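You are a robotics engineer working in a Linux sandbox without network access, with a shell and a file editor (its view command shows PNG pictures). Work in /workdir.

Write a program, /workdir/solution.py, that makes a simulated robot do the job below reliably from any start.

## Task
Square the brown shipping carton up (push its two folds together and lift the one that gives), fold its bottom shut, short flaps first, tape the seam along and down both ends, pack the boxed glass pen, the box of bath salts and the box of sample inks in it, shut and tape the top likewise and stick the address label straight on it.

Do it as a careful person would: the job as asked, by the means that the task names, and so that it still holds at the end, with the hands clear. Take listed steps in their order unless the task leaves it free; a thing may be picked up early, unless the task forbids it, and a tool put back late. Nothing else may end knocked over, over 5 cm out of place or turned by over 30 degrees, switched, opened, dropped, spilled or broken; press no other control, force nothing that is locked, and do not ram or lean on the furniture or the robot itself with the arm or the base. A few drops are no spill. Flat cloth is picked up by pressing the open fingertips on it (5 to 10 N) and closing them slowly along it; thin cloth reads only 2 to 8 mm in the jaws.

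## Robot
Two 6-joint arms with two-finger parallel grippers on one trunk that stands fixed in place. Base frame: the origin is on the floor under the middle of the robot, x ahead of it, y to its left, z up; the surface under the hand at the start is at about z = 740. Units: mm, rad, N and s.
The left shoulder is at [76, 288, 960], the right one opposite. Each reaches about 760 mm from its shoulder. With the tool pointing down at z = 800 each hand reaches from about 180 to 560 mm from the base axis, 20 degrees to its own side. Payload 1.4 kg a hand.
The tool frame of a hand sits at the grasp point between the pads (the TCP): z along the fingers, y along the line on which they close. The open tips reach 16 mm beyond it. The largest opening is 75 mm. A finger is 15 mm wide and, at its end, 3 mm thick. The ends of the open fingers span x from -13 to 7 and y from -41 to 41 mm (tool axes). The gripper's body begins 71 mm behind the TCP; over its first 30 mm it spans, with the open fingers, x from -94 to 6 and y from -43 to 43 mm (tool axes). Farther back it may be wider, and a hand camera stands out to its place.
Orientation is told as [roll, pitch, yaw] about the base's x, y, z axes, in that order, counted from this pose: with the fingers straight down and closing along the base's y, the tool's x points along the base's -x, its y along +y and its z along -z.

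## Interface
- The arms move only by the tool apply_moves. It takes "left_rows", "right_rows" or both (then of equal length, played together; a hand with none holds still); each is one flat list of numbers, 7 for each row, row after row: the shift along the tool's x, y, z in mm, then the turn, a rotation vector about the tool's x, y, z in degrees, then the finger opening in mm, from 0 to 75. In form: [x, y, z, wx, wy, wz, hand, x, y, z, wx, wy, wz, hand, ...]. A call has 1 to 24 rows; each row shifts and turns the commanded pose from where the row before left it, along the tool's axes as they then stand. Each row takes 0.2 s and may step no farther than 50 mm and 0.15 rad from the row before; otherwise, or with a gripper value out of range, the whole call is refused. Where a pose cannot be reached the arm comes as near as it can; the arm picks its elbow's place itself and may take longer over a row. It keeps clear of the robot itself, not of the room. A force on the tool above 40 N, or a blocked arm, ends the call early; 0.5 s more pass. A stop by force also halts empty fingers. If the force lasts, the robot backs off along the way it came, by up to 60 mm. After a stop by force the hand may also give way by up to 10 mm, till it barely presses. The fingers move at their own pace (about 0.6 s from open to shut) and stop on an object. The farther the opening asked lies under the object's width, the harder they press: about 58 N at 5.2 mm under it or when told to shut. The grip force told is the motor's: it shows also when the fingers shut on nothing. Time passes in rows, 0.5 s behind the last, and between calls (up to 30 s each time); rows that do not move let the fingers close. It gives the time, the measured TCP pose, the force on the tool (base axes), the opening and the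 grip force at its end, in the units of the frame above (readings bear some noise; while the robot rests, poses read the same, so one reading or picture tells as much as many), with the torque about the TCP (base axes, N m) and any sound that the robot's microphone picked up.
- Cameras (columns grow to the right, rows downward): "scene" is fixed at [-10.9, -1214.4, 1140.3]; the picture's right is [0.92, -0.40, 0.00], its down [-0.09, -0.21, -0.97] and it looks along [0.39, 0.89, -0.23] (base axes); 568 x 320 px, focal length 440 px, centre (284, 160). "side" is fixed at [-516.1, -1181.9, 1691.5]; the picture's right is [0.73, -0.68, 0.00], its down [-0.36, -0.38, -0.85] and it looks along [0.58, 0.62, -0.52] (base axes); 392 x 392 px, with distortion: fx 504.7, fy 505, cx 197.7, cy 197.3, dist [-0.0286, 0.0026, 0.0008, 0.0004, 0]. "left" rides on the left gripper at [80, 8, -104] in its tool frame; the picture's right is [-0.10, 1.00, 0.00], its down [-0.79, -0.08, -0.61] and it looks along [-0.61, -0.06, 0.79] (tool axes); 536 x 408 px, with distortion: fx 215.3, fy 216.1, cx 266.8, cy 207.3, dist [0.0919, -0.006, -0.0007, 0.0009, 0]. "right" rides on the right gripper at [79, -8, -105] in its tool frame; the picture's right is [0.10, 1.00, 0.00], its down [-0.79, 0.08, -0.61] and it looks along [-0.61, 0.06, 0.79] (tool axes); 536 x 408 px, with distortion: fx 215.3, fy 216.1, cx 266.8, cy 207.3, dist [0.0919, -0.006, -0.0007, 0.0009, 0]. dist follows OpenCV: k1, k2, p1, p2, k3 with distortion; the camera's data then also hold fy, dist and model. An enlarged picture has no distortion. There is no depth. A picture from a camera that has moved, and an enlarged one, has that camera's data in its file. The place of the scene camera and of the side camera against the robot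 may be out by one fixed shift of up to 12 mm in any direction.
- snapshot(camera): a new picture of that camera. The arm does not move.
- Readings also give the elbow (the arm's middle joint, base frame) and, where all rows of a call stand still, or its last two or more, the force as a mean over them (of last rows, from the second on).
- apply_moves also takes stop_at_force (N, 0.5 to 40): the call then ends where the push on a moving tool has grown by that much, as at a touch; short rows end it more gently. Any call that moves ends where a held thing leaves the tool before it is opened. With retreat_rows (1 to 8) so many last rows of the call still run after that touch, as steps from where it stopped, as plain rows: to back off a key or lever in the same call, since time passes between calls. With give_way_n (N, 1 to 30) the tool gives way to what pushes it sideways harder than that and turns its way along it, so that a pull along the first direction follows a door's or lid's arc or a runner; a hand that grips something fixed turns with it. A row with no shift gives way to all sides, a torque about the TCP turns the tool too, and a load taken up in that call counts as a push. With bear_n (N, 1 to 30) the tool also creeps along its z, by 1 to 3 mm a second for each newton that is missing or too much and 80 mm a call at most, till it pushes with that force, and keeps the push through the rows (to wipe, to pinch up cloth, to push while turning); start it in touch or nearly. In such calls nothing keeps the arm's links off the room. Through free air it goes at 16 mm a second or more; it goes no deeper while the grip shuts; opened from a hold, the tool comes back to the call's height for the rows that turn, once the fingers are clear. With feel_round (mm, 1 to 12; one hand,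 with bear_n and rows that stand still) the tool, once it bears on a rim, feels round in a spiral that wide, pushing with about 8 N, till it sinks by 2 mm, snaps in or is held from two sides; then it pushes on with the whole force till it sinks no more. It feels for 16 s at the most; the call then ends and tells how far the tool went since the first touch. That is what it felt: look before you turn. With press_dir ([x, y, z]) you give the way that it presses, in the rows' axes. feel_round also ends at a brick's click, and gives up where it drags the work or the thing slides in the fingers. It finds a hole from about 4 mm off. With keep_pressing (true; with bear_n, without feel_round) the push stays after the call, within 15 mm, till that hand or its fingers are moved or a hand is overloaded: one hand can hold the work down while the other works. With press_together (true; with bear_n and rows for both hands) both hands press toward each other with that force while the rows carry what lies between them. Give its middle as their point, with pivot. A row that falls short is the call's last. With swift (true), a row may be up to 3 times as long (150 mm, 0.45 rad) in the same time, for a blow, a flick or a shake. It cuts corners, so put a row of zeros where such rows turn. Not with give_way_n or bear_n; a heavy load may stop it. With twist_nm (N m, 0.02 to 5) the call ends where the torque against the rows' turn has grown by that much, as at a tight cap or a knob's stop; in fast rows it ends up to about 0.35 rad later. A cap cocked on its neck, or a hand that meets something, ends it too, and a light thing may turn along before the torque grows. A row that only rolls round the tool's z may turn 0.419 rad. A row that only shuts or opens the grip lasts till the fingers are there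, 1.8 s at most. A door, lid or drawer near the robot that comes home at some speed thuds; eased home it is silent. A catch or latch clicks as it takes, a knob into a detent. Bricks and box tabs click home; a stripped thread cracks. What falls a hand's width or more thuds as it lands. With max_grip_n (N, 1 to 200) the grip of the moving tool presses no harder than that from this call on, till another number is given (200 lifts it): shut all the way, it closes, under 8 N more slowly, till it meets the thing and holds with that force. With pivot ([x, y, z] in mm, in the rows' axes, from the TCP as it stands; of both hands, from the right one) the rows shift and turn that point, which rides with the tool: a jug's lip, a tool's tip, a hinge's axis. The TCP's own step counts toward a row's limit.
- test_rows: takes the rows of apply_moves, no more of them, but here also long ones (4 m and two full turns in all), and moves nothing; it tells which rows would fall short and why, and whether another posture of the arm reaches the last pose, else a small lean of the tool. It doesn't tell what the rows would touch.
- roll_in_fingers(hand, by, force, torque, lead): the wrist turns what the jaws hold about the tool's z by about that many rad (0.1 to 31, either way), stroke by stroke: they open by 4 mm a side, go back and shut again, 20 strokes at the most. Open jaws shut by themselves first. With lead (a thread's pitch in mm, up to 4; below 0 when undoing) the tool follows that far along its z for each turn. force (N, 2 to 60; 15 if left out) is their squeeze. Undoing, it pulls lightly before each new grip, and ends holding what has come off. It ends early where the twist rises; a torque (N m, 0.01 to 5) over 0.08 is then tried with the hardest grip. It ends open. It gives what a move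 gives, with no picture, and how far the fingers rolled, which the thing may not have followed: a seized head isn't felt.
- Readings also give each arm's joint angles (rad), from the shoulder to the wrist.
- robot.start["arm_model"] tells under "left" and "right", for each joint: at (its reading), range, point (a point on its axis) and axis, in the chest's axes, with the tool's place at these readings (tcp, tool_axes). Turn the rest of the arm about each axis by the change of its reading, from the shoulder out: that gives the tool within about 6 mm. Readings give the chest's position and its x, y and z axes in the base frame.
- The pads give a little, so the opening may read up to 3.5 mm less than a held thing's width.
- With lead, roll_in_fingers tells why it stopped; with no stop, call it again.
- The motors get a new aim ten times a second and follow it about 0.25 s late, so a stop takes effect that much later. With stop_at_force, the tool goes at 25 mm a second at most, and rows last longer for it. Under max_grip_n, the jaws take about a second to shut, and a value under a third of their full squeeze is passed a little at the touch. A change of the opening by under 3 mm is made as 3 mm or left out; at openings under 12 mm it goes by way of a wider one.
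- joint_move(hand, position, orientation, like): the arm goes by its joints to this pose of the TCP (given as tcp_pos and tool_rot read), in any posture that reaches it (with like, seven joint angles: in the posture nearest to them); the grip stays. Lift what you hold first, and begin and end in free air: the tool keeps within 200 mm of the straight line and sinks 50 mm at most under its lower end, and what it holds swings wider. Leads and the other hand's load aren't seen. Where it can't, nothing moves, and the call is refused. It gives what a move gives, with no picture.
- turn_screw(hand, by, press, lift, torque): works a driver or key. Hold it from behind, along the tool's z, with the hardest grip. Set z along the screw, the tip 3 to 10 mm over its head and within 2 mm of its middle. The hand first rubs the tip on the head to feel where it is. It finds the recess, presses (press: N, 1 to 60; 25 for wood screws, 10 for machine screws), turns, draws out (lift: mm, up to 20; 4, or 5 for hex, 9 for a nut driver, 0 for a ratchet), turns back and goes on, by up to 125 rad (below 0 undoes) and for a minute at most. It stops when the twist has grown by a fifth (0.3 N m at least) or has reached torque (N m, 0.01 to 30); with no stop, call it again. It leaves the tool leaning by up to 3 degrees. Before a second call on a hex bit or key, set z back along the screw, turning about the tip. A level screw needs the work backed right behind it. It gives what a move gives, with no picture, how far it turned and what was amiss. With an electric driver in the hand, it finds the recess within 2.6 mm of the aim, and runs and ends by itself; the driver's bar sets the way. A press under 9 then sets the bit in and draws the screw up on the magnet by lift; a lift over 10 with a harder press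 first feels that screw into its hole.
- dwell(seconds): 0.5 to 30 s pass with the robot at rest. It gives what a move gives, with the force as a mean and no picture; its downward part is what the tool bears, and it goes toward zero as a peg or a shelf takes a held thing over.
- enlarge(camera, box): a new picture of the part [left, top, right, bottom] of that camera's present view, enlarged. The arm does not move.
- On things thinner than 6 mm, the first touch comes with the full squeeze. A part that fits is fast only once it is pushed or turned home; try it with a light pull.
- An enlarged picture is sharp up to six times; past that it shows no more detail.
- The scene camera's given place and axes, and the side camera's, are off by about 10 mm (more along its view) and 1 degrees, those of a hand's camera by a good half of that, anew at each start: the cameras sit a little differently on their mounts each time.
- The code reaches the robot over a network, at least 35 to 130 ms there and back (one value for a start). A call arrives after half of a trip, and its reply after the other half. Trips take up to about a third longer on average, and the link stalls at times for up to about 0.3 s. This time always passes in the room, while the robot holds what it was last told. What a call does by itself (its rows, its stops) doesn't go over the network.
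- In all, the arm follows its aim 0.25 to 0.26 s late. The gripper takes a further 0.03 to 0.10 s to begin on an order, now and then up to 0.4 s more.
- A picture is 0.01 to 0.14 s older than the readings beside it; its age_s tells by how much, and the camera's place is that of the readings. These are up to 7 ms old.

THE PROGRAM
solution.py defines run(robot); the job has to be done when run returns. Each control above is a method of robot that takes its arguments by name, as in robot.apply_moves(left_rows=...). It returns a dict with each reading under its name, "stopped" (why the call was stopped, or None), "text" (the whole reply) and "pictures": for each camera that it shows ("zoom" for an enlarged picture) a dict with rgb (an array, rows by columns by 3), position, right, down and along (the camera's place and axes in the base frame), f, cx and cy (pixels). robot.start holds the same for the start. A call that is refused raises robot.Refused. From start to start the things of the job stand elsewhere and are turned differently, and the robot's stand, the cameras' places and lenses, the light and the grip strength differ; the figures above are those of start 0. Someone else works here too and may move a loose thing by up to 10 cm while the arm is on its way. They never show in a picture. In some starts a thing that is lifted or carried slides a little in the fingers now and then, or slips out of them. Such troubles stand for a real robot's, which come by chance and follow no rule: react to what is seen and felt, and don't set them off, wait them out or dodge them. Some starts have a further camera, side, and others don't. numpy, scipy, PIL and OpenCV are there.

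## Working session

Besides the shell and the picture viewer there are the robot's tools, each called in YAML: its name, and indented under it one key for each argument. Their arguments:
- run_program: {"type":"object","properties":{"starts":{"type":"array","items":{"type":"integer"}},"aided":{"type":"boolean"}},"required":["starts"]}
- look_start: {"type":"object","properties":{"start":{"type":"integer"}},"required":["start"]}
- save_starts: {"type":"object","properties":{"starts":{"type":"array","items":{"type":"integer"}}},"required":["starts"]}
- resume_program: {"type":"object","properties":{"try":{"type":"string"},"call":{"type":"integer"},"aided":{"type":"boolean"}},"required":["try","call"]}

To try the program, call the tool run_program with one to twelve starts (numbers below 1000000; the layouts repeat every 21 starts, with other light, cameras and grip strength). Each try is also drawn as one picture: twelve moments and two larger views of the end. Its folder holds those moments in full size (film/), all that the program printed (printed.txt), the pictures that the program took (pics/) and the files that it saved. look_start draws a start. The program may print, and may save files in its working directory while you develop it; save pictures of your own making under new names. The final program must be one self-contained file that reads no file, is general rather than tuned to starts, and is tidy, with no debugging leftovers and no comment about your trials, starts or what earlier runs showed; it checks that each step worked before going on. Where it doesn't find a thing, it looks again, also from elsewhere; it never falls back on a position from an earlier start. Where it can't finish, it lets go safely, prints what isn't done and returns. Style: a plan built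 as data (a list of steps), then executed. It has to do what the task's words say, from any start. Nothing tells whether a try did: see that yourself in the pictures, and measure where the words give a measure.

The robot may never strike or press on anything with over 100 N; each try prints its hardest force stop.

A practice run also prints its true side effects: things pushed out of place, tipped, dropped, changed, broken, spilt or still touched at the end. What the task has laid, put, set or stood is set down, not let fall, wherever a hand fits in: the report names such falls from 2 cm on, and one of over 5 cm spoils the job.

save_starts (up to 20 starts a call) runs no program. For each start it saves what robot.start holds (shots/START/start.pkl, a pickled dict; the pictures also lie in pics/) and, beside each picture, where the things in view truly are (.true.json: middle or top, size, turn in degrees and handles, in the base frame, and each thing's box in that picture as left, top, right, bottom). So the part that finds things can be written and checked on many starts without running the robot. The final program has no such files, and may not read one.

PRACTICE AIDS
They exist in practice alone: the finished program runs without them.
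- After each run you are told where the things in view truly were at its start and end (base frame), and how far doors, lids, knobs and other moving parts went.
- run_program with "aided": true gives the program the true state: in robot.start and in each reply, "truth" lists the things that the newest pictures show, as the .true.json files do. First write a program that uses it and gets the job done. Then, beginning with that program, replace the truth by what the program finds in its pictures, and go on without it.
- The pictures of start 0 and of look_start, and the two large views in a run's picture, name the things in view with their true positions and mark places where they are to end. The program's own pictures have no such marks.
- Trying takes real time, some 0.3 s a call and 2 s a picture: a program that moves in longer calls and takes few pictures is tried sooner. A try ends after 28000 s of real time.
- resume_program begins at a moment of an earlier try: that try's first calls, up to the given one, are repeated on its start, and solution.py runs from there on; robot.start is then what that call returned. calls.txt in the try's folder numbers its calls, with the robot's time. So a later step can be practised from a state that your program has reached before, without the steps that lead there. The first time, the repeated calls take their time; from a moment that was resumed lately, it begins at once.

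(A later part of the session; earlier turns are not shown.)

```bash
cd /workdir && cat src/rig.py
```

```text
# ----------------------------------------------------------------------------------------------------------------------
# Moving and looking
# ----------------------------------------------------------------------------------------------------------------------

TRUNK = [Box(pose(), [-200, -420, 740], [164, 420, 885]), Box(pose(), [-120, -55, 800], [0, 55, 1800])]
PARKED = {"left": np.array([0.12, -0.3, 1.95, 1.15, 1.57, 0]), "right": np.array([-0.4, -0.2, 1.9, 1.2, 1.57, 0])}
JOINT_WEIGHTS = np.array([1.0, 1, 0.8, 0.5, 0.4, 0.25])
FADING = 0.025                                                    # the turn of a joint, in rad, after which its correction is stale
Way = namedtuple("Way", "poses qs picks cost")


def joint_line(a, b, step=0.04):
    return np.linspace(a, b, 2 + int(np.abs(b - a).max() / step))[1:]


def between(ours, theirs):
    """For rows of two sets of balls, how near they come to each other."""
    (a, a_radii), (b, b_radii) = ours, theirs
    squares = (a ** 2).sum(-1)[:, :, None] + (b ** 2).sum(-1)[:, None] - 2 * a @ b.transpose(0, 2, 1)
    return (np.sqrt(np.maximum(squares, 0)) - a_radii[:, None] - b_radii).min(axis=(1, 2))


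class Rig:
    """Both arms, their cameras and the things that they must keep clear of."""

    def __init__(self, robot):
        self.robot = robot
        self.left, self.right = self.arms = [Arm(name, robot.start) for name in HANDS]
        self.obstacles, self.heard = {}, ""
        self.squeeze = 0.0                                        # mm by which plans may cut into their safety margins
        self.wariness = 0.0                                       # mm that the robot's guard has wanted between the arms beyond them
        self.random = np.random.default_rng(0)

    def other(self, arm):
        return self.right if arm is self.left else self.left

    def besides(self, *names):
        """The boxes of all obstacles but these."""
        return [box for name, boxes in self.obstacles.items() if name not in names for box in boxes]

    @contextmanager
    def without(self, *names, **instead):
        """For planning, lets these obstacles be gone for a while, and others be there instead."""
        obstacles, self.obstacles = self.obstacles, {name: boxes for name, boxes in self.obstacles.items() if name not in names} | instead
        try:
            yield
        finally:
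            self.obstacles = obstacles

    def call(self, name, **arguments):
        try:
            reply = getattr(self.robot, name)(**arguments)
        except self.robot.Refused as refusal:
            raise Trouble(f"the robot refused {name}: {refusal}") from refusal
        self.heard += " ".join(re.findall(r"heard:.*", reply["text"]))
        if "left_tcp_pos" in reply:
            for arm in self.arms:
                arm.read(reply)
        return reply

    def look(self, arm, at=None, span=None):
        """A picture of the hand's camera, or one enlarged to so many mm around a point."""
        if at is None:
            picture = Picture(self.call("snapshot", camera=arm.name)["pictures"][arm.name])
        else:
            seen = apply(inv(arm.tool @ arm.camera), at)
            (u, v), half = arm.lens.project(seen)[0], np.clip(arm.lens.focal[0] * span / 2 / seen[2], 34, 200)
            u, v = np.clip(u, 1.3 * half, arm.lens.width - 1.3 * half), np.clip(v, half, arm.lens.height - half)
            box = [int(k) for k in (u - 1.3 * half, v - half, u + 1.3 * half, v + half)]
            picture = Picture(self.call("enlarge", camera=arm.name, box=box)["pictures"]["zoom"])
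        return self.placed(arm, picture)

    def watch(self, arm, points, distances, elevations=(35, 80), bearings=(-180, 180)):
        """A picture of these points, from a free posture that shows them well.

        Distances, elevations and bearings are the ranges in which the camera may be, from the points' middle."""
        middle, other = np.mean(points, axis=0), self.other(arm)
        far, up, about, roll, above = self.random.uniform(*np.transpose([distances, elevations, bearings, (-180, 180), (5, 28)]), (3000, 5)).T
        eyes = middle + far[:, None] * (spun(Z, np.radians(about)) @ spun(Y, -np.radians(up)))[..., 0]
        tools = arm.aimed(eyes, middle, roll, above)
        qs, slack = arm.chain.inverse(tools)
        qs, cameras = qs[slack > 0.05], tools[slack > 0.05] @ arm.camera
        seen = (points - cameras[:, None, :3, 3]) @ cameras[:, :3, :3]
        lens = arm.lens
        lens.hidden = arm.own_mask(lens)
        shown = lens.clear(lens.project(seen.reshape(-1, 3))).reshape(seen.shape[:2]) & (seen[..., 2] > 15)
        centres, radii = other.balls(other.goal)
        balls = (centres - cameras[:, None, :3, 3]) @ cameras[:, :3, :3]
        shown &= ((balls ** 2).sum(axis=2)[:, None] - np.maximum(unit(seen) @ balls.swapaxes(1, 2), 0) ** 2 > radii ** 2).all(axis=2)
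        costs = np.linalg.norm((qs - arm.goal) * JOINT_WEIGHTS, axis=1) - 10 * shown.mean(axis=1) + far[slack > 0.05] / 300
        qs = qs[np.argsort(costs)[:150]]
        for q in qs[self.clearance(arm, qs) > 25][:3] if len(qs) else ():
            try:
                self.travel(arm, q)
                return self.look(arm)
            except Trouble:
                continue
        return self.look(arm)

    def placed(self, arm, picture):
        picture.arm, picture.bent, picture.tool = arm, arm.bent, arm.tool
        picture.frame, other = picture.tool @ arm.camera, self.other(arm)
        ours, theirs = (np.column_stack([centres[0], radii]) for centres, radii in (arm.balls(arm.q), other.balls(other.q)))
        picture.cover(arm.own_mask(picture), np.vstack([ours[:9], theirs]))
        grey = picture.find_grey()
        picture.grey = arm.grey = arm.grey if grey is None else grey
        return picture

    def play(self, paths, pushes=None, **options):
        """Moves arms through rows of joint angles, together. Tells whether they went all the way."""
        count, pushes = max(len(path) for path in paths.values()), pushes or {}
        rows, states = {arm: [] for arm in paths}, {arm: [(arm.sent, arm.goal, arm.push)] for arm in paths}
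        for k in range(count):
            aims = {}
            for arm, path in paths.items():
                q = path[min(k, len(path) - 1)]
                arm.way = np.where(np.abs(q - arm.goal) > 1e-3, np.sign(q - arm.goal), arm.way)
                arm.lead = arm.lead * np.exp(-np.abs(q - arm.goal) / FADING)
                if arm in pushes:
                    arm.push = pushes[arm][min(k, len(pushes[arm]) - 1)]
                arm.goal, aims[arm] = q, arm.aim(q)
            parts = 1 + int(max(max(np.divide(gap(arm.sent, aims[arm]), (49, 8.4))) for arm in paths))
            for arm in paths:
                start = arm.sent
                for part in range(parts):
                    aim = blend(start, aims[arm], (part + 1) / parts)
                    step, arm.sent = inv(arm.sent) @ aim, aim
                    rows[arm].append([*step[:3, 3], *np.degrees(logm(step[:3, :3])), arm.grip])
                    states[arm].append((arm.sent, arm.goal, arm.push))
        for done in range(0, len(next(iter(rows.values()))), 24):
            batch = {arm.name + "_rows": np.ravel(rows[arm][done:done + 24]).tolist() for arm in paths}
            reply = self.call("apply_moves", **batch, **options)
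            cut_short = reply["stopped"] or "out of reach" in reply["text"]
            if cut_short:
                self.take_stock(reply, {arm: states[arm][done:] for arm in paths})
            if any(arm.has_lost_load() for arm in paths):
                raise Trouble("a hand has lost what it held")
            if cut_short:
                return False
        return True

    def take_stock(self, reply, states):
        """Works out what the arms are commanded to after a call that has ended early. The states are those between its rows."""
        shortfalls = re.findall(r"(left|right) hand out of reach\D*(\d+).*?short by ([\d.]+) mm and ([\d.]+) rad", reply["text"])
        self.wariness += 6 * ("other arm" in reply["text"])
        for arm in states:
            arm.resume()
            arm.adrift = True
            for hand, row, distance, angle in () if reply["stopped"] else sorted(shortfalls, key=lambda fall: fall[0] == arm.name)[-1:]:
                (before, _, _), (after, _, _) = states[arm][int(row) - 1:int(row) + 1]
                missing = np.dot([float(distance), np.degrees(float(angle))], [1, 5]) / (np.dot(gap(before, after), [1, 5]) + 1e-6)
                arm.sent = blend(after, before, min(missing, 1) * (hand == arm.name))

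    def align(self, arm):
        """Commands the arm's pose outright, so that the steps of further rows start from a known one."""
        aim = arm.aim(arm.goal)
        angles = Rotation.from_matrix(aim[:3, :3] @ DOWN.T).as_euler("xyz")
        with suppress(Trouble):
            self.call("joint_move", hand=arm.name, position=aim[:3, 3].tolist(), orientation=angles.tolist(), like=np.insert(arm.angles, 2, 0).tolist())
            arm.sent, arm.adrift = aim, False

    def settle(self, *arms, within=2.0, at=TIP, rounds=3):
        """Corrects the aims until the tools have come to where they are wanted. Tells whether nothing is in their way."""
        for _ in range(rounds):
            before = {arm: (arm.lag(at), arm.lead) for arm in arms
                      if max(np.linalg.norm(arm.lag(at)), gap(arm.tool, arm.target)[1] / 0.7) > within}
            if not before:
                break
            for arm in before:
                error = arm.goal - arm.q
                error[np.abs(error) < 2e-3] = 0
                arm.lead = np.clip(arm.lead + np.where(error * arm.way < 0, 0.5, 0.8) * error, -0.35, 0.35)
                arm.way = np.where(error != 0, np.sign(error), arm.way)
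            self.play({arm: [arm.goal] for arm in before})
            if any(lag @ lag > 25 and arm.lag(at) @ lag > 0.75 * lag @ lag for arm, (lag, _) in before.items()):
                for arm, (_, lead) in before.items():
                    arm.lead = lead
                return False
        return True

    def fingers(self, openings, **options):
        """Opens or shuts fingers, and waits till they are at rest."""
        for arm, opening in openings.items():
            arm.grip = float(opening)
        for _ in range(3):
            before = {arm: arm.width for arm in openings}
            self.play({arm: [arm.goal] * 3 for arm in openings}, **options)
            if all(min(abs(arm.width - arm.grip), 4 * abs(arm.width - before[arm])) < 3 for arm in openings):
                break

    def straight(self, goals, thrusts=None, step=25.0, degrees=6.0, rows=1, at=TIP, **options):
        """Moves tools together along straight lines, each to a pose or through a list of poses.

        Thrusts are the forces with which the point "at" of a tool shall push when it gets to these poses."""
        point = {arm: pose(at[arm] if isinstance(at, dict) else at) for arm in goals}
        keys = {arm: np.array([arm.target, *np.reshape(poses, (-1, 4, 4))]) @ point[arm] for arm, poses in goals.items()}
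        count = len(next(iter(keys.values()))) - 1
        marks = [k + (part + 1) / parts for k in range(count)
                 for parts in [max(rows, *(len(line(poses[k:k + 2], step, degrees)) for poses in keys.values()))]
                 for part in range(parts)]
        paths, pushes = {}, {}
        for arm, poses in keys.items():
            legs = [int(np.ceil(mark)) - 1 for mark in marks]
            paths[arm] = arm.follow([blend(poses[k], poses[k + 1], mark - k) for k, mark in zip(legs, marks)] @ inv(point[arm]))
            if paths[arm] is None:
                raise Trouble(f"the {arm.name} arm cannot follow its way")
            forces = np.vstack([arm.thrust, np.broadcast_to((thrusts or {}).get(arm, np.zeros(3)), (count, 3))])
            pushes[arm] = [arm.bend_for(q, forces[k] + (mark - k) * (forces[k + 1] - forces[k]), point[arm][:3, 3])
                           for q, k, mark in zip(paths[arm], legs, marks)]
            arm.thrust = forces[-1]
        if not self.play(paths, pushes, **options):
            raise Trouble("a move has been stopped short")

    def clearance(self, arm, qs, ignore=(), grip=None, other=None, touched=(), thrust=None):
        """For rows of joint angles, how near the arm and its load come to anything.

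        The other arm counts where it stands, or at the given angles; ignore names obstacles, "table" or "arm".
        The touched boxes count as well, but not for the fingertips, which push with the given thrust."""
        centres, radii = arm.balls(qs, grip)
        heights = centres[..., 2] - radii - TABLE
        room = np.minimum(heights[:, :len(arm.link_of)].min(axis=1) - 6, 200)
        if "table" not in ignore:
            room = np.minimum(room, heights.min(axis=1))
        for box in TRUNK:
            room = np.minimum(room, (box.distance(centres[:, 4:]) - radii[4:]).min(axis=1))
        if room.min() < 30:
            hand, sizes = arm.commanded_balls(qs, grip)
            room = np.minimum(room, (TRUNK[0].distance(hand[:, len(arm.link_of):]) - sizes[len(arm.link_of):]).min(axis=1) - 3)
        shoulder = np.linalg.norm(centres[:, 15:, None] - centres[:, None, :4], axis=-1) - radii[15:, None] - radii[:4]
        room = np.minimum(room, shoulder.min(axis=(1, 2)) - 10)
        for box in self.besides(*ignore):
            room = np.minimum(room, (box.distance(centres) - radii).min(axis=1))
        for box in touched:
            apart = box.distance(centres[:, :-8]) - radii[:-8]
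            room = np.minimum(room, (apart + np.where(radii[:-8] < 8.5, 8, 0)).min(axis=1))
        if "arm" not in ignore:
            partner = self.other(arm)
            room = np.minimum(room, between((centres, radii), partner.balls(partner.goal if other is None else other)) - 8)
            theirs = partner.commanded_balls((partner.goal if other is None else other) + partner.push)
            for aims in [qs] if thrust is None else [qs, qs + arm.bend_for(qs, thrust)]:
                room = np.minimum(room, between(arm.commanded_balls(aims, grip), theirs) - self.wariness)
        return room

    def plan(self, arm, layers, costs=0.0, links=None, touched=None, others=None, room=5.0, **scene):
        """Finds the best row of poses, one out of each layer, or None.

        Links tell which choice may follow which (True: only the same one); else any that differs little may. For each
        layer, touched gives boxes that only the fingertips may come near, and others the other arm's angles."""
        layers = np.asarray(layers)
        qs, slack = (a.reshape(layers.shape[:2] + a.shape[1:]) for a in arm.chain.inverse(layers))
        price = np.where(slack > 0, costs + 60 * np.maximum(0.3 - slack, 0) ** 2, np.inf)
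        alive, totals, parents = [], None, []
        for k in range(len(layers)):
            here = np.flatnonzero(np.isfinite(price[k]))
            if k and len(here):
                allowed = here[:, None] == alive[-1] if links is True else np.ones((len(here), len(totals)), bool)
                to, of = np.nonzero(allowed if np.ndim(links) < 2 else links[np.ix_(here, alive[-1])])
                steps, ways = np.abs(qs[k, here[to]] - qs[k - 1, alive[-1][of]]), np.full(allowed.shape, np.inf)
                ways[to, of] = np.where(steps.max(axis=1) < 0.9, totals[of] + 6 * (steps ** 2).sum(axis=1), np.inf)
                here, ways = (a[np.isfinite(ways).any(axis=1)] for a in (here, ways))
            if not len(here):
                return None
            free = self.clearance(arm, qs[k, here], other=None if others is None else others[k],
                                  touched=touched[k] if touched else (), **scene)
            good = free >= room - self.squeeze
            if not good.any():
                return None
            totals = price[k, here[good]] + 0.01 * np.maximum(25 - free[good], 0) ** 2
            if k:
                totals += ways[good].min(axis=1)
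                parents.append(ways[good].argmin(axis=1))
            alive.append(here[good])
        picks = [np.argmin(totals)]
        for parent in parents[::-1]:
            picks.insert(0, parent[picks[0]])
        picks = [options[pick] for options, pick in zip(alive, picks)]
        rows = np.arange(len(layers))
        return Way(layers[rows, picks], qs[rows, picks], picks, totals.min())

    def choose(self, arm, ways, costs=0.0, **options):
        """The best of several rows of poses, or None."""
        return self.plan(arm, np.swapaxes(ways, 0, 1), np.divide(costs, len(ways[0])), True, **options)

    def plan_both(self, wishes):
        """Ways for both arms that keep clear of each other, or None. The wishes are the arguments of plan."""
        best = None
        for leader, follower in (self.arms, self.arms[::-1]):
            one = self.plan(leader, **{**wishes[leader], "ignore": (*wishes[leader].get("ignore", ()), "arm")})
            if one is None:
                return None
            with leader.supposing(grip=wishes[leader]["grip"]):
                two = self.plan(follower, **wishes[follower], others=one.qs)
            if two is not None and (best is None or one.cost + two.cost < sum(way.cost for way in best.values())):
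                best = {leader: one, follower: two}
        return best

    def route(self, arm, goal, ignore=(), margin=22.0):
        """A way through free air from where the arm stands to these joint angles, or None."""
        start = arm.goal
        ends = np.array([start, goal])
        near_ends = np.minimum(self.clearance(arm, ends, ignore) - 2, margin)
        weight = JOINT_WEIGHTS

        def free(a, b):
            qs = joint_line(a, b)
            away = np.abs((qs[:, None] - ends) * weight).sum(axis=2)
            return (self.clearance(arm, qs, ignore) >= np.minimum(margin, (near_ends + 40 * away).min(axis=1))).all()

        def grow(tree, towards, reach):
            nodes, parents = tree
            k = np.argmin((((np.array(nodes) - towards) * weight) ** 2).sum(axis=1))
            distance = np.linalg.norm((towards - nodes[k]) * weight)
            new = nodes[k] + (towards - nodes[k]) * min(1, reach / max(distance, 1e-9))
            if not free(nodes[k], new):
                return None
            nodes.append(new)
            parents.append(k)
            return new

        def branch(tree):
            k, nodes = len(tree[0]) - 1, []
            while k >= 0:
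                nodes.append(tree[0][k])
                k = tree[1][k]
            return nodes

        way = [start, goal] if free(start, goal) else None
        trees = [([start], [-1]), ([goal], [-1])]
        for n in range(1500):
            if way:
                break
            towards = start + (goal - start) * self.random.random() + self.random.normal(0, 0.25 + n / 1200, 6) / np.sqrt(weight)
            new = grow(trees[n % 2], np.clip(towards, arm.chain.low, arm.chain.high), self.random.uniform(0.08, 0.5))
            if new is not None and grow(trees[1 - n % 2], new, 9) is not None:
                way = branch(trees[0])[::-1] + branch(trees[1])[1:]
        if not way:
            return None
        if len(way) > 2:
            way = [start] + [q for a, b in zip(way, way[1:]) for q in joint_line(a, b, 0.2)]
            for _ in range(40):
                i, j = np.sort(self.random.integers(0, len(way), 2))
                if j > i + 1 and free(way[i], way[j]):
                    way = way[:i + 1] + list(joint_line(way[i], way[j], 0.2)) + way[j + 1:]
        return np.array([q for a, b in zip(way, way[1:]) for q in joint_line(a, b, 0.02)])

    def travel(self, arm, goal, ignore=(), pace=1.0):
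        """Takes the arm through free air to a pose or to joint angles."""
        if np.ndim(goal) == 2:
            (goal,), (slack,) = arm.chain.inverse(goal)
            if slack < -0.03:
                raise Trouble(f"a pose is out of the {arm.name} arm's reach")
        for _ in range(3):
            way = self.route(arm, goal, ignore)
            if way is None:
                break
            tools = arm.chain.motions(np.vstack([arm.goal, way]))[:, 5] @ arm.chain.tool
            lengths = [max(np.divide(gap(a, b), (38, 6.8))) for a, b in zip(tools, tools[1:])]
            lengths = np.maximum(lengths, np.abs(np.diff(np.vstack([arm.goal, way]), axis=0)).max(axis=1) / 0.16) / pace
            marks = np.r_[0, np.cumsum(lengths)]
            stops = np.linspace(0, marks[-1], 2 + int(marks[-1]))[1:]
            rows = np.column_stack([np.interp(stops, marks, column) for column in np.vstack([arm.goal, way]).T])
            arm.relax()
            if self.play({arm: rows}):
                if arm.adrift or np.linalg.norm(arm.lag()) > 15:
                    self.align(arm)
                return
            self.withdraw(arm)
        raise Trouble(f"the {arm.name} arm finds no free way")

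    def park(self, arm):
        """Takes an arm out of the way."""
        if np.abs(arm.goal - PARKED[arm.name]).max() > 0.1:
            arm.adrift = True
            self.travel(arm, PARKED[arm.name])

    def gather(self, goals):
        """Takes the arms to their joint angles, first the one that the other leaves more room for."""
        def room(arm):
            return between(arm.balls(joint_line(arm.goal, goals[arm])), self.other(arm).balls(self.other(arm).goal)).min()
        order = sorted(goals, key=room, reverse=True)
        if len(order) > 1 and room(order[0]) < 35:
            self.park(order[1])
        for arm in order:
            self.travel(arm, goals[arm])

    def withdraw(self, arm):
        """Ends all pushing, and backs the hand off from what it may touch."""
        arm.goal, arm.adrift = np.clip(arm.q, arm.chain.low, arm.chain.high), True
        arm.relax()
        self.align(arm)
        self.play({arm: [arm.goal] * 2})
        if self.clearance(arm, arm.goal)[0] < 20:
            back = -arm.target[:3, 2]
            ways = [line([arm.target, shifted(arm.target, 45 * unit(way))], 15) for way in (back, back + Z, Z, back + 0.3 * Z + arm.side * Y)]
            ways = [qs for qs in map(arm.follow, ways) if qs is not None]
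            if ways:
                self.play({arm: max(ways, key=lambda qs: self.clearance(arm, qs).sum())})
```

```bash
cd /workdir && ls probe && cat probe/fit2.py && cat probe/check.py && cat src/kin.py
```

```text
big.pkl
check.py
data.pkl
fit.py
fit2.py
gen.py
in0.pkl
in1.pkl
prep.py
small.pkl
exec(open('/workdir/probe/fit.py').read().split("if __name__")[0])
mode=sys.argv[1]; rng=np.random.default_rng(0)
# spheres in the zero posture, relative to the arm's foot; hand spheres in the tool's frame
def zero(a): return a.motors.motions(np.zeros(6))[0]
Z0=zero(L); p0=L.motors.points[0]; L.calibrate(np.zeros(17))
S=[(j,*(apply(Z0[j],b[:3])-p0),min(b[3],42)+11,0) for j,b in zip(L.link_of,L.link_balls)][1:]
S+=[(2,*(apply(Z0[2],p)-p0),45,0) for p in (L.motors.points[2],)]
if mode=='big': S+=[(j,x+rng.normal(0,12),y+rng.normal(0,12),z+rng.normal(0,12),r-8,0) for j,x,y,z,r,_ in S[2:]]
H=[(-44,0,-115,38,0),(-70,0,-80,22,0),(-10,0,-86,22,0),(30,0,-118,8,0),(84,0,-110,12,0)]
for s in (1,-1): H+=[(0,s*2,8,4,s*.5),(-12,s*6,-22,8,s*.5),(-10,s*12,-58,12,s*.5),(-72,s*12,-62,12,s*.5)]
S+=[(5,*h) for h in H]; S=np.array(S,float); link=S[:,0].astype(int); X0=S[:,1:].copy()
def maps(a,F,data):
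    z=zero(a); T=np.array([F[:,j]@(a.motors.tool if j==5 else inv(z[j])@pose(a.motors.points[0])) for j in range(6)])[link].swapaxes(0,1)
    return T[...,:3,:3].astype('f4'),T[...,:3,3].astype('f4'),np.array([h[1][a.name] for h in data],'f4')
MH={a:maps(a,FH[a],hits) for a in (L,R)}; MF={a:maps(a,FF[a],free) for a in (L,R)}
def dist(X,M,k,soft=0,grad=None):
    c={}
    for a in (L,R):
        Rr,t,g=(m[k] for m in M[a]); loc=X[:,:3]+g[:,None,None]*X[:,4:5]*Y; c[a]=np.einsum('nsij,nsj->nsi',Rr,loc)+t
    a,b=c[L],c[R]; D=np.sqrt(np.maximum((a*a).sum(-1)[:,:,None]+(b*b).sum(-1)[:,None]-2*a@b.swapaxes(1,2),1e-3)); d=D-X[:,3,None]-X[:,3]; m=d.min((1,2))
    if grad is None: return m
    w=np.exp(-(d-m[:,None,None])/soft); w/=w.sum((1,2),keepdims=True); w*=grad(m)[:,None,None]; u=w/D; G=np.zeros_like(X); G[:,3]=-w.sum((0,2))-w.sum((0,1))
    for arm,g in((L,u.sum(2)[...,None]*a-u@b),(R,u.sum(1)[...,None]*b-u.swapaxes(1,2)@a)):
        loc=np.einsum('nsij,nsi->nsj',M[arm][0][k],g); G[:,:3]+=loc.sum(0); G[:,4]+=(loc[...,1]*M[arm][2][k][:,None]).sum(0)*(X0[:,4]!=0)
    return G
X=X0.copy(); n=len(hits); idx=rng.permutation(n); test,train=idx[:n//6],idx[n//6:]; m1=m2=0
for it in range(2500):
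    if it%100==0: near=np.flatnonzero(dist(X,MF,slice(None))<15)
    soft=max(6*(1-it/1800),.5)
    G=dist(X,MH,rng.choice(train,250),soft,lambda m:np.clip(m/4,-1,1.5))/250+dist(X,MF,rng.choice(near,120),soft,lambda m:np.clip(m/4,-1,0))/120*len(near)/len(train)/3
    G[:,:3]+=1e-5*(X-X0)[:,:3]; m1=.9*m1+.1*G; m2=.99*m2+.01*G*G; X-=np.array([1,1,1,1,.01])*(1.0*(1-it/2500)+.03)*m1/(np.sqrt(m2)+1e-4)
    if it%500==499: print(mode,it,*[np.percentile(dist(X,MH,k),[0,1,10,50,90,99,100]).round(1) for k in(train,test)],np.percentile(dist(X,MF,slice(None)),[0,.1,1]).round(1),flush=True)
pickle.dump((link,X),open(f'/workdir/probe/{mode}.pkl','wb'))
if mode=='small':
    for j,x in zip(link,X): print(j,x[:4].round().astype(int).tolist(),round(x[4],2),end=' | ')
exec(open('/workdir/tools/lib.py').read())
link,X_=pickle.load(open('/workdir/probe/small.pkl','rb'))
def gballs(a,sent,w):
    q=a.motors.inverse(sent)[0][0]; F=a.motors.motions(q)[0]; z=a.motors.motions(np.zeros(6))[0]
    T=np.array([F[j]@(a.motors.tool if j==5 else inv(z[j])@pose(a.motors.points[0])) for j in range(6)])[link]
    loc=X_[:,:3].copy(); f=np.abs(X_[:,4])>0; loc[f,1]-=np.sign(loc[f,1])*(75-w)/2
    return np.einsum('sij,sj->si',T[:,:3,:3],loc)+T[:,:3,3]
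def d(L,R,sl,sr,wl,wr):
    D=np.linalg.norm(gballs(L,sl,wl)[:,None]-gballs(R,sr,wr),axis=2)-X_[:,3,None]-X_[:,3]; return round(D.min()),*map(int,np.unravel_index(D.argmin(),D.shape))
def widths(run):
    out={};w={}
    for l in open(f'/workdir/runs/{run}/trace.txt'):
        for m in re.finditer(r'\| ([lr]) .*? w(\d+)',l): w[m[1]]=float(m[2])
        out[int(l.split()[0])]=dict(w)
    return out
for run,ns in (('097_start103',[976,1060,1141]),('087_start30',[461]),('085_start19',[783,799]),('084_start32',[475,477,478])):
    job=job_of(run+'/ck_*_s10.pkl'); J=joints_of(run); L,R=job.rig.arms; W=widths(run)
    for n in ns:
        s=[state_at(J,a.name,n)['sent'] for a in (L,R)]; print(run,n,'actual',d(L,R,*s,W[n]['l'],W[n]['r']),'open',d(L,R,*s,75,75))
for run in ('097_start65','097_start80','097_start82','097_start101','089_start42','089_start57'):
    job=job_of(run+'/ck_*_s10.pkl'); J=joints_of(run); L,R=job.rig.arms; W=widths(run); o=[]
    for n in sorted({*J['left'],*J['right']})[8:]:
        s=[state_at(J,a.name,n)['sent'] for a in (L,R)]; o.append((d(L,R,*s,75,75)[0],d(L,R,*s,W[n]['l'],W[n]['r'])[0],n))
    print(run,sorted(o)[:6])
import re
from collections import namedtuple
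from contextlib import contextmanager, suppress
from functools import cached_property, partial
from itertools import product, tee

import cv2
import numpy as np
from scipy.ndimage import gaussian_filter1d, map_coordinates
from scipy.spatial.transform import Rotation

# ----------------------------------------------------------------------------------------------------------------------
# Geometry
# ----------------------------------------------------------------------------------------------------------------------

TABLE = 740.0
DOWN = np.diag([-1.0, 1.0, -1.0])
X, Y, Z = np.eye(3)
SIGNS = np.mgrid[-1:2:2, -1:2:2, -1:2:2].reshape(3, -1).T
BOX_EDGES = np.array([[corner, corner | bit] for bit in (4, 2, 1) for corner in range(8) if not corner & bit])


class Trouble(Exception):
    """A step cannot be done, or did not work."""


def first(results, what):
    """The first of these results that is not None."""
    for result in results:
        if result is not None:
            return result
    raise Trouble(what)


def unit(v):
    v = np.asarray(v, float)
    return v / np.linalg.norm(v, axis=-1, keepdims=True)


def skew(w):
    return np.array([[0, -w[2], w[1]], [w[2], 0, -w[0]], [-w[1], w[0], 0]])


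def expm(w):
    angle = np.sqrt(w @ w)
    if angle < 1e-12:
        return np.eye(3)
    k = skew(w / angle)
    return np.eye(3) + np.sin(angle) * k + (1 - np.cos(angle)) * (k @ k)


def logm(r):
    w = np.array([r[2, 1] - r[1, 2], r[0, 2] - r[2, 0], r[1, 0] - r[0, 1]]) / 2
    sine, cosine = np.sqrt(w @ w), (r[0, 0] + r[1, 1] + r[2, 2] - 1) / 2
    if cosine < -0.99:
        return Rotation.from_matrix(r).as_rotvec()
    return w * (np.arctan2(sine, cosine) / sine if sine > 1e-9 else 1.0)


def rot(axis, degrees):
    return expm(unit(axis) * np.radians(degrees))


def spun(axis, angles):
    """Rotations about one axis by many angles in rad."""
    k, angles = skew(axis), np.asarray(angles)[..., None, None]
    return np.eye(3) + np.sin(angles) * k + (1 - np.cos(angles)) * (k @ k)


def angle_about(axis, a, b):
    """The angle in rad that turns a toward b about an axis."""
    return np.arctan2(np.cross(a, b) @ axis, (a * b).sum(axis=-1) - (a @ axis) * (b @ axis))


def pose(p=(0, 0, 0), r=np.eye(3)):
    t = np.eye(4)
    t[:3, :3], t[:3, 3] = r, p
    return t


def poses_of(places, turns):
    """Many poses at once."""
    t = np.zeros(np.broadcast_shapes(np.shape(places)[:-1], np.shape(turns)[:-2]) + (4, 4))
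    t[..., :3, :3], t[..., :3, 3], t[..., 3, 3] = turns, places, 1
    return t


def inv(t):
    return pose(-t[:3, :3].T @ t[:3, 3], t[:3, :3].T)


def apply(t, points):
    return np.asarray(points, float) @ t[:3, :3].T + t[:3, 3]


def axes(z, x):
    """The rotation whose z axis is z and whose x axis is as near to x as it can be."""
    z = unit(z)
    x = unit(np.asarray(x, float) - z * np.dot(x, z))
    return np.column_stack([x, np.cross(z, x), z])


def twist(v):
    """The pose for three shifts in mm and a rotation vector in degrees."""
    return pose(v[:3], expm(np.radians(v[3:6])))


def turn(point, axis, degrees):
    """The motion about an axis through a point."""
    r = rot(axis, degrees)
    return pose(np.asarray(point, float) - r @ point, r)


def shifted(t, by):
    return pose(t[:3, 3] + by, t[:3, :3])


def flat(x, y, yaw, z=TABLE):
    return pose([x, y, z], rot(Z, yaw))


def nudged(frame, x):
    """A frame shifted along its x and y, and turned about its z by so many degrees."""
    return frame @ flat(*x[:3], 0)


def heading(v):
    return np.degrees(np.arctan2(v[1], v[0]))


def wrap(degrees, period=360):
    return (degrees + period / 2) % period - period / 2


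def blend(a, b, s):
    return pose(a[:3, 3] + s * (b[:3, 3] - a[:3, 3]), a[:3, :3] @ expm(s * logm(a[:3, :3].T @ b[:3, :3])))


def gap(a, b):
    """Distance in mm and angle in degrees between two poses."""
    return np.linalg.norm(a[:3, 3] - b[:3, 3]), np.degrees(np.linalg.norm(logm(a[:3, :3].T @ b[:3, :3])))


def line(poses, step=25.0, degrees=6.0):
    """Poses in small steps along the straight lines through the given ones, without the first."""
    result = []
    for a, b in zip(poses, poses[1:]):
        distance, angle = gap(a, b)
        n = int(max(1, np.ceil(distance / step), np.ceil(angle / degrees)))
        result += [blend(a, b, (k + 1) / n) for k in range(n)]
    return result


class Box:
    """A box about the origin of a frame."""

    def __init__(self, frame, low, high):
        low, high = np.array(low, float), np.array(high, float)
        self.frame, self.half = frame @ pose((low + high) / 2), (high - low) / 2

    def distance(self, points):
        d = np.abs((points - self.frame[:3, 3]) @ self.frame[:3, :3]) - self.half
        return np.sqrt((np.maximum(d, 0) ** 2).sum(axis=-1)) + np.minimum(d.max(axis=-1), 0)

    def corners(self):
        return apply(self.frame, SIGNS * self.half)

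    def skeleton(self):
        """Points along its edges."""
        return np.linspace(*self.corners()[BOX_EDGES.T], 7).reshape(-1, 3)

    def entry(self, eye, rays):
        """After how many of their lengths rays from an eye enter the box; infinity where they miss it."""
        start, ways = (eye - self.frame[:3, 3]) @ self.frame[:3, :3], rays @ self.frame[:3, :3] + 1e-9
        a, b = (-self.half - start) / ways, (self.half - start) / ways
        near, far = np.minimum(a, b).max(axis=-1), np.maximum(a, b).min(axis=-1)
        return np.where((near < far) & (far > 0), near, np.inf)

    def balls(self, radius):
        """Balls that fill the box, as rows of x, y, z and radius."""
        radius = min(radius, max(self.half.min(), 8.0))
        spans = [np.linspace(-1, 1, int(np.ceil(h / radius))) * (h - radius) if h > radius else [0.0] for h in self.half]
        centres = np.stack(np.meshgrid(*spans), axis=-1).reshape(-1, 3)
        return np.column_stack([apply(self.frame, centres), np.full(len(centres), radius * 1.15)])


def moved(t, balls):
    return np.column_stack([apply(t, balls[:, :3]), balls[:, 3]])


class Chain:
    """The kinematics of a six-joint arm, in the base frame."""

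    def __init__(self, q0, points, spins, tool, low, high):
        self.q0, self.points, self.spins, self.tool, self.low, self.high = q0, points, spins, tool, low, high
        self.k1 = np.array([skew(a) for a in spins])
        self.k2 = self.k1 @ self.k1

    def motions(self, qs):
        """For rows of joint angles, how each link has moved from the model's posture."""
        d = (np.atleast_2d(qs) - self.q0)[..., None, None]
        r = np.eye(3) + np.sin(d) * self.k1 + (1 - np.cos(d)) * self.k2
        t = np.zeros(r.shape[:2] + (4, 4))
        t[..., :3, :3], t[..., 3, 3] = r, 1
        t[..., :3, 3] = self.points - (r @ self.points[..., None])[..., 0]
        for j in range(1, 6):
            t[:, j] = t[:, j - 1] @ t[:, j]
        return t

    def forward(self, q):
        return self.motions(q)[0, 5] @ self.tool

    def jacobians(self, qs):
        links = self.motions(qs)
        tools = links[:, 5] @ self.tool
        x, y, z = np.moveaxis((links[..., :3, :3] @ self.spins[..., None])[..., 0], -1, 0)
        reach = tools[:, None, :3, 3] - (links[..., :3, :3] @ self.points[..., None])[..., 0] - links[..., :3, 3]
        u, v, w = np.moveaxis(reach, -1, 0)
        return tools, np.stack([y * w - z * v, z * u - x * w, x * v - y * u, x, y, z], axis=1)

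    def inverse(self, goals):
        """The joint angles for many poses, and how far they keep from their limits (below 0: out of reach)."""
        p, s = self.points, self.spins
        motion = np.reshape(goals, (-1, 4, 4)) @ inv(self.tool)
        wrist = p[5] + s[5] * np.dot(p[4] - p[5], s[5])
        place = motion[:, :3, :3] @ wrist + motion[:, :3, 3] - p[0]
        swing = angle_about(s[0], wrist - p[0], place)
        back = spun(s[0], -swing)
        place, spin = (back @ place[..., None])[..., 0] + p[0], back @ motion[:, :3, :3]
        way, hand = spin @ s[5], np.sign(np.cross(s[4], s[5]) @ s[1])
        bend = np.arcsin(np.clip(hand * way @ s[1], -1, 1)) - np.arcsin(hand * s[5] @ s[1])
        pitch = angle_about(s[1], s[5], way)
        roll = angle_about(s[5], s[4], spun(s[4], -bend) @ spun(s[1], -pitch) @ spin @ s[4])
        span = place - spun(s[1], pitch) @ (wrist - p[3]) - p[1]
        upper, lower = p[2] - p[1], p[3] - p[2]
        cosine = ((span ** 2).sum(axis=1) - upper @ upper - lower @ lower) / 2 / np.sqrt((upper @ upper) * (lower @ lower))
        crook = angle_about(s[1], upper, lower)
        elbow = np.sign(crook) * np.arccos(np.clip(cosine, -1, 1)) - crook
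        lift = angle_about(s[1], upper + spun(s[1], elbow) @ lower, span)
        qs = self.q0 + np.column_stack([swing, lift, elbow * np.sign(s[2] @ s[1]),
                                        (pitch - lift - elbow) * np.sign(s[3] @ s[1]), bend, roll])
        qs = wrap(qs, 2 * np.pi)
        return qs, np.minimum(qs - self.low, self.high - qs).min(axis=1)
```

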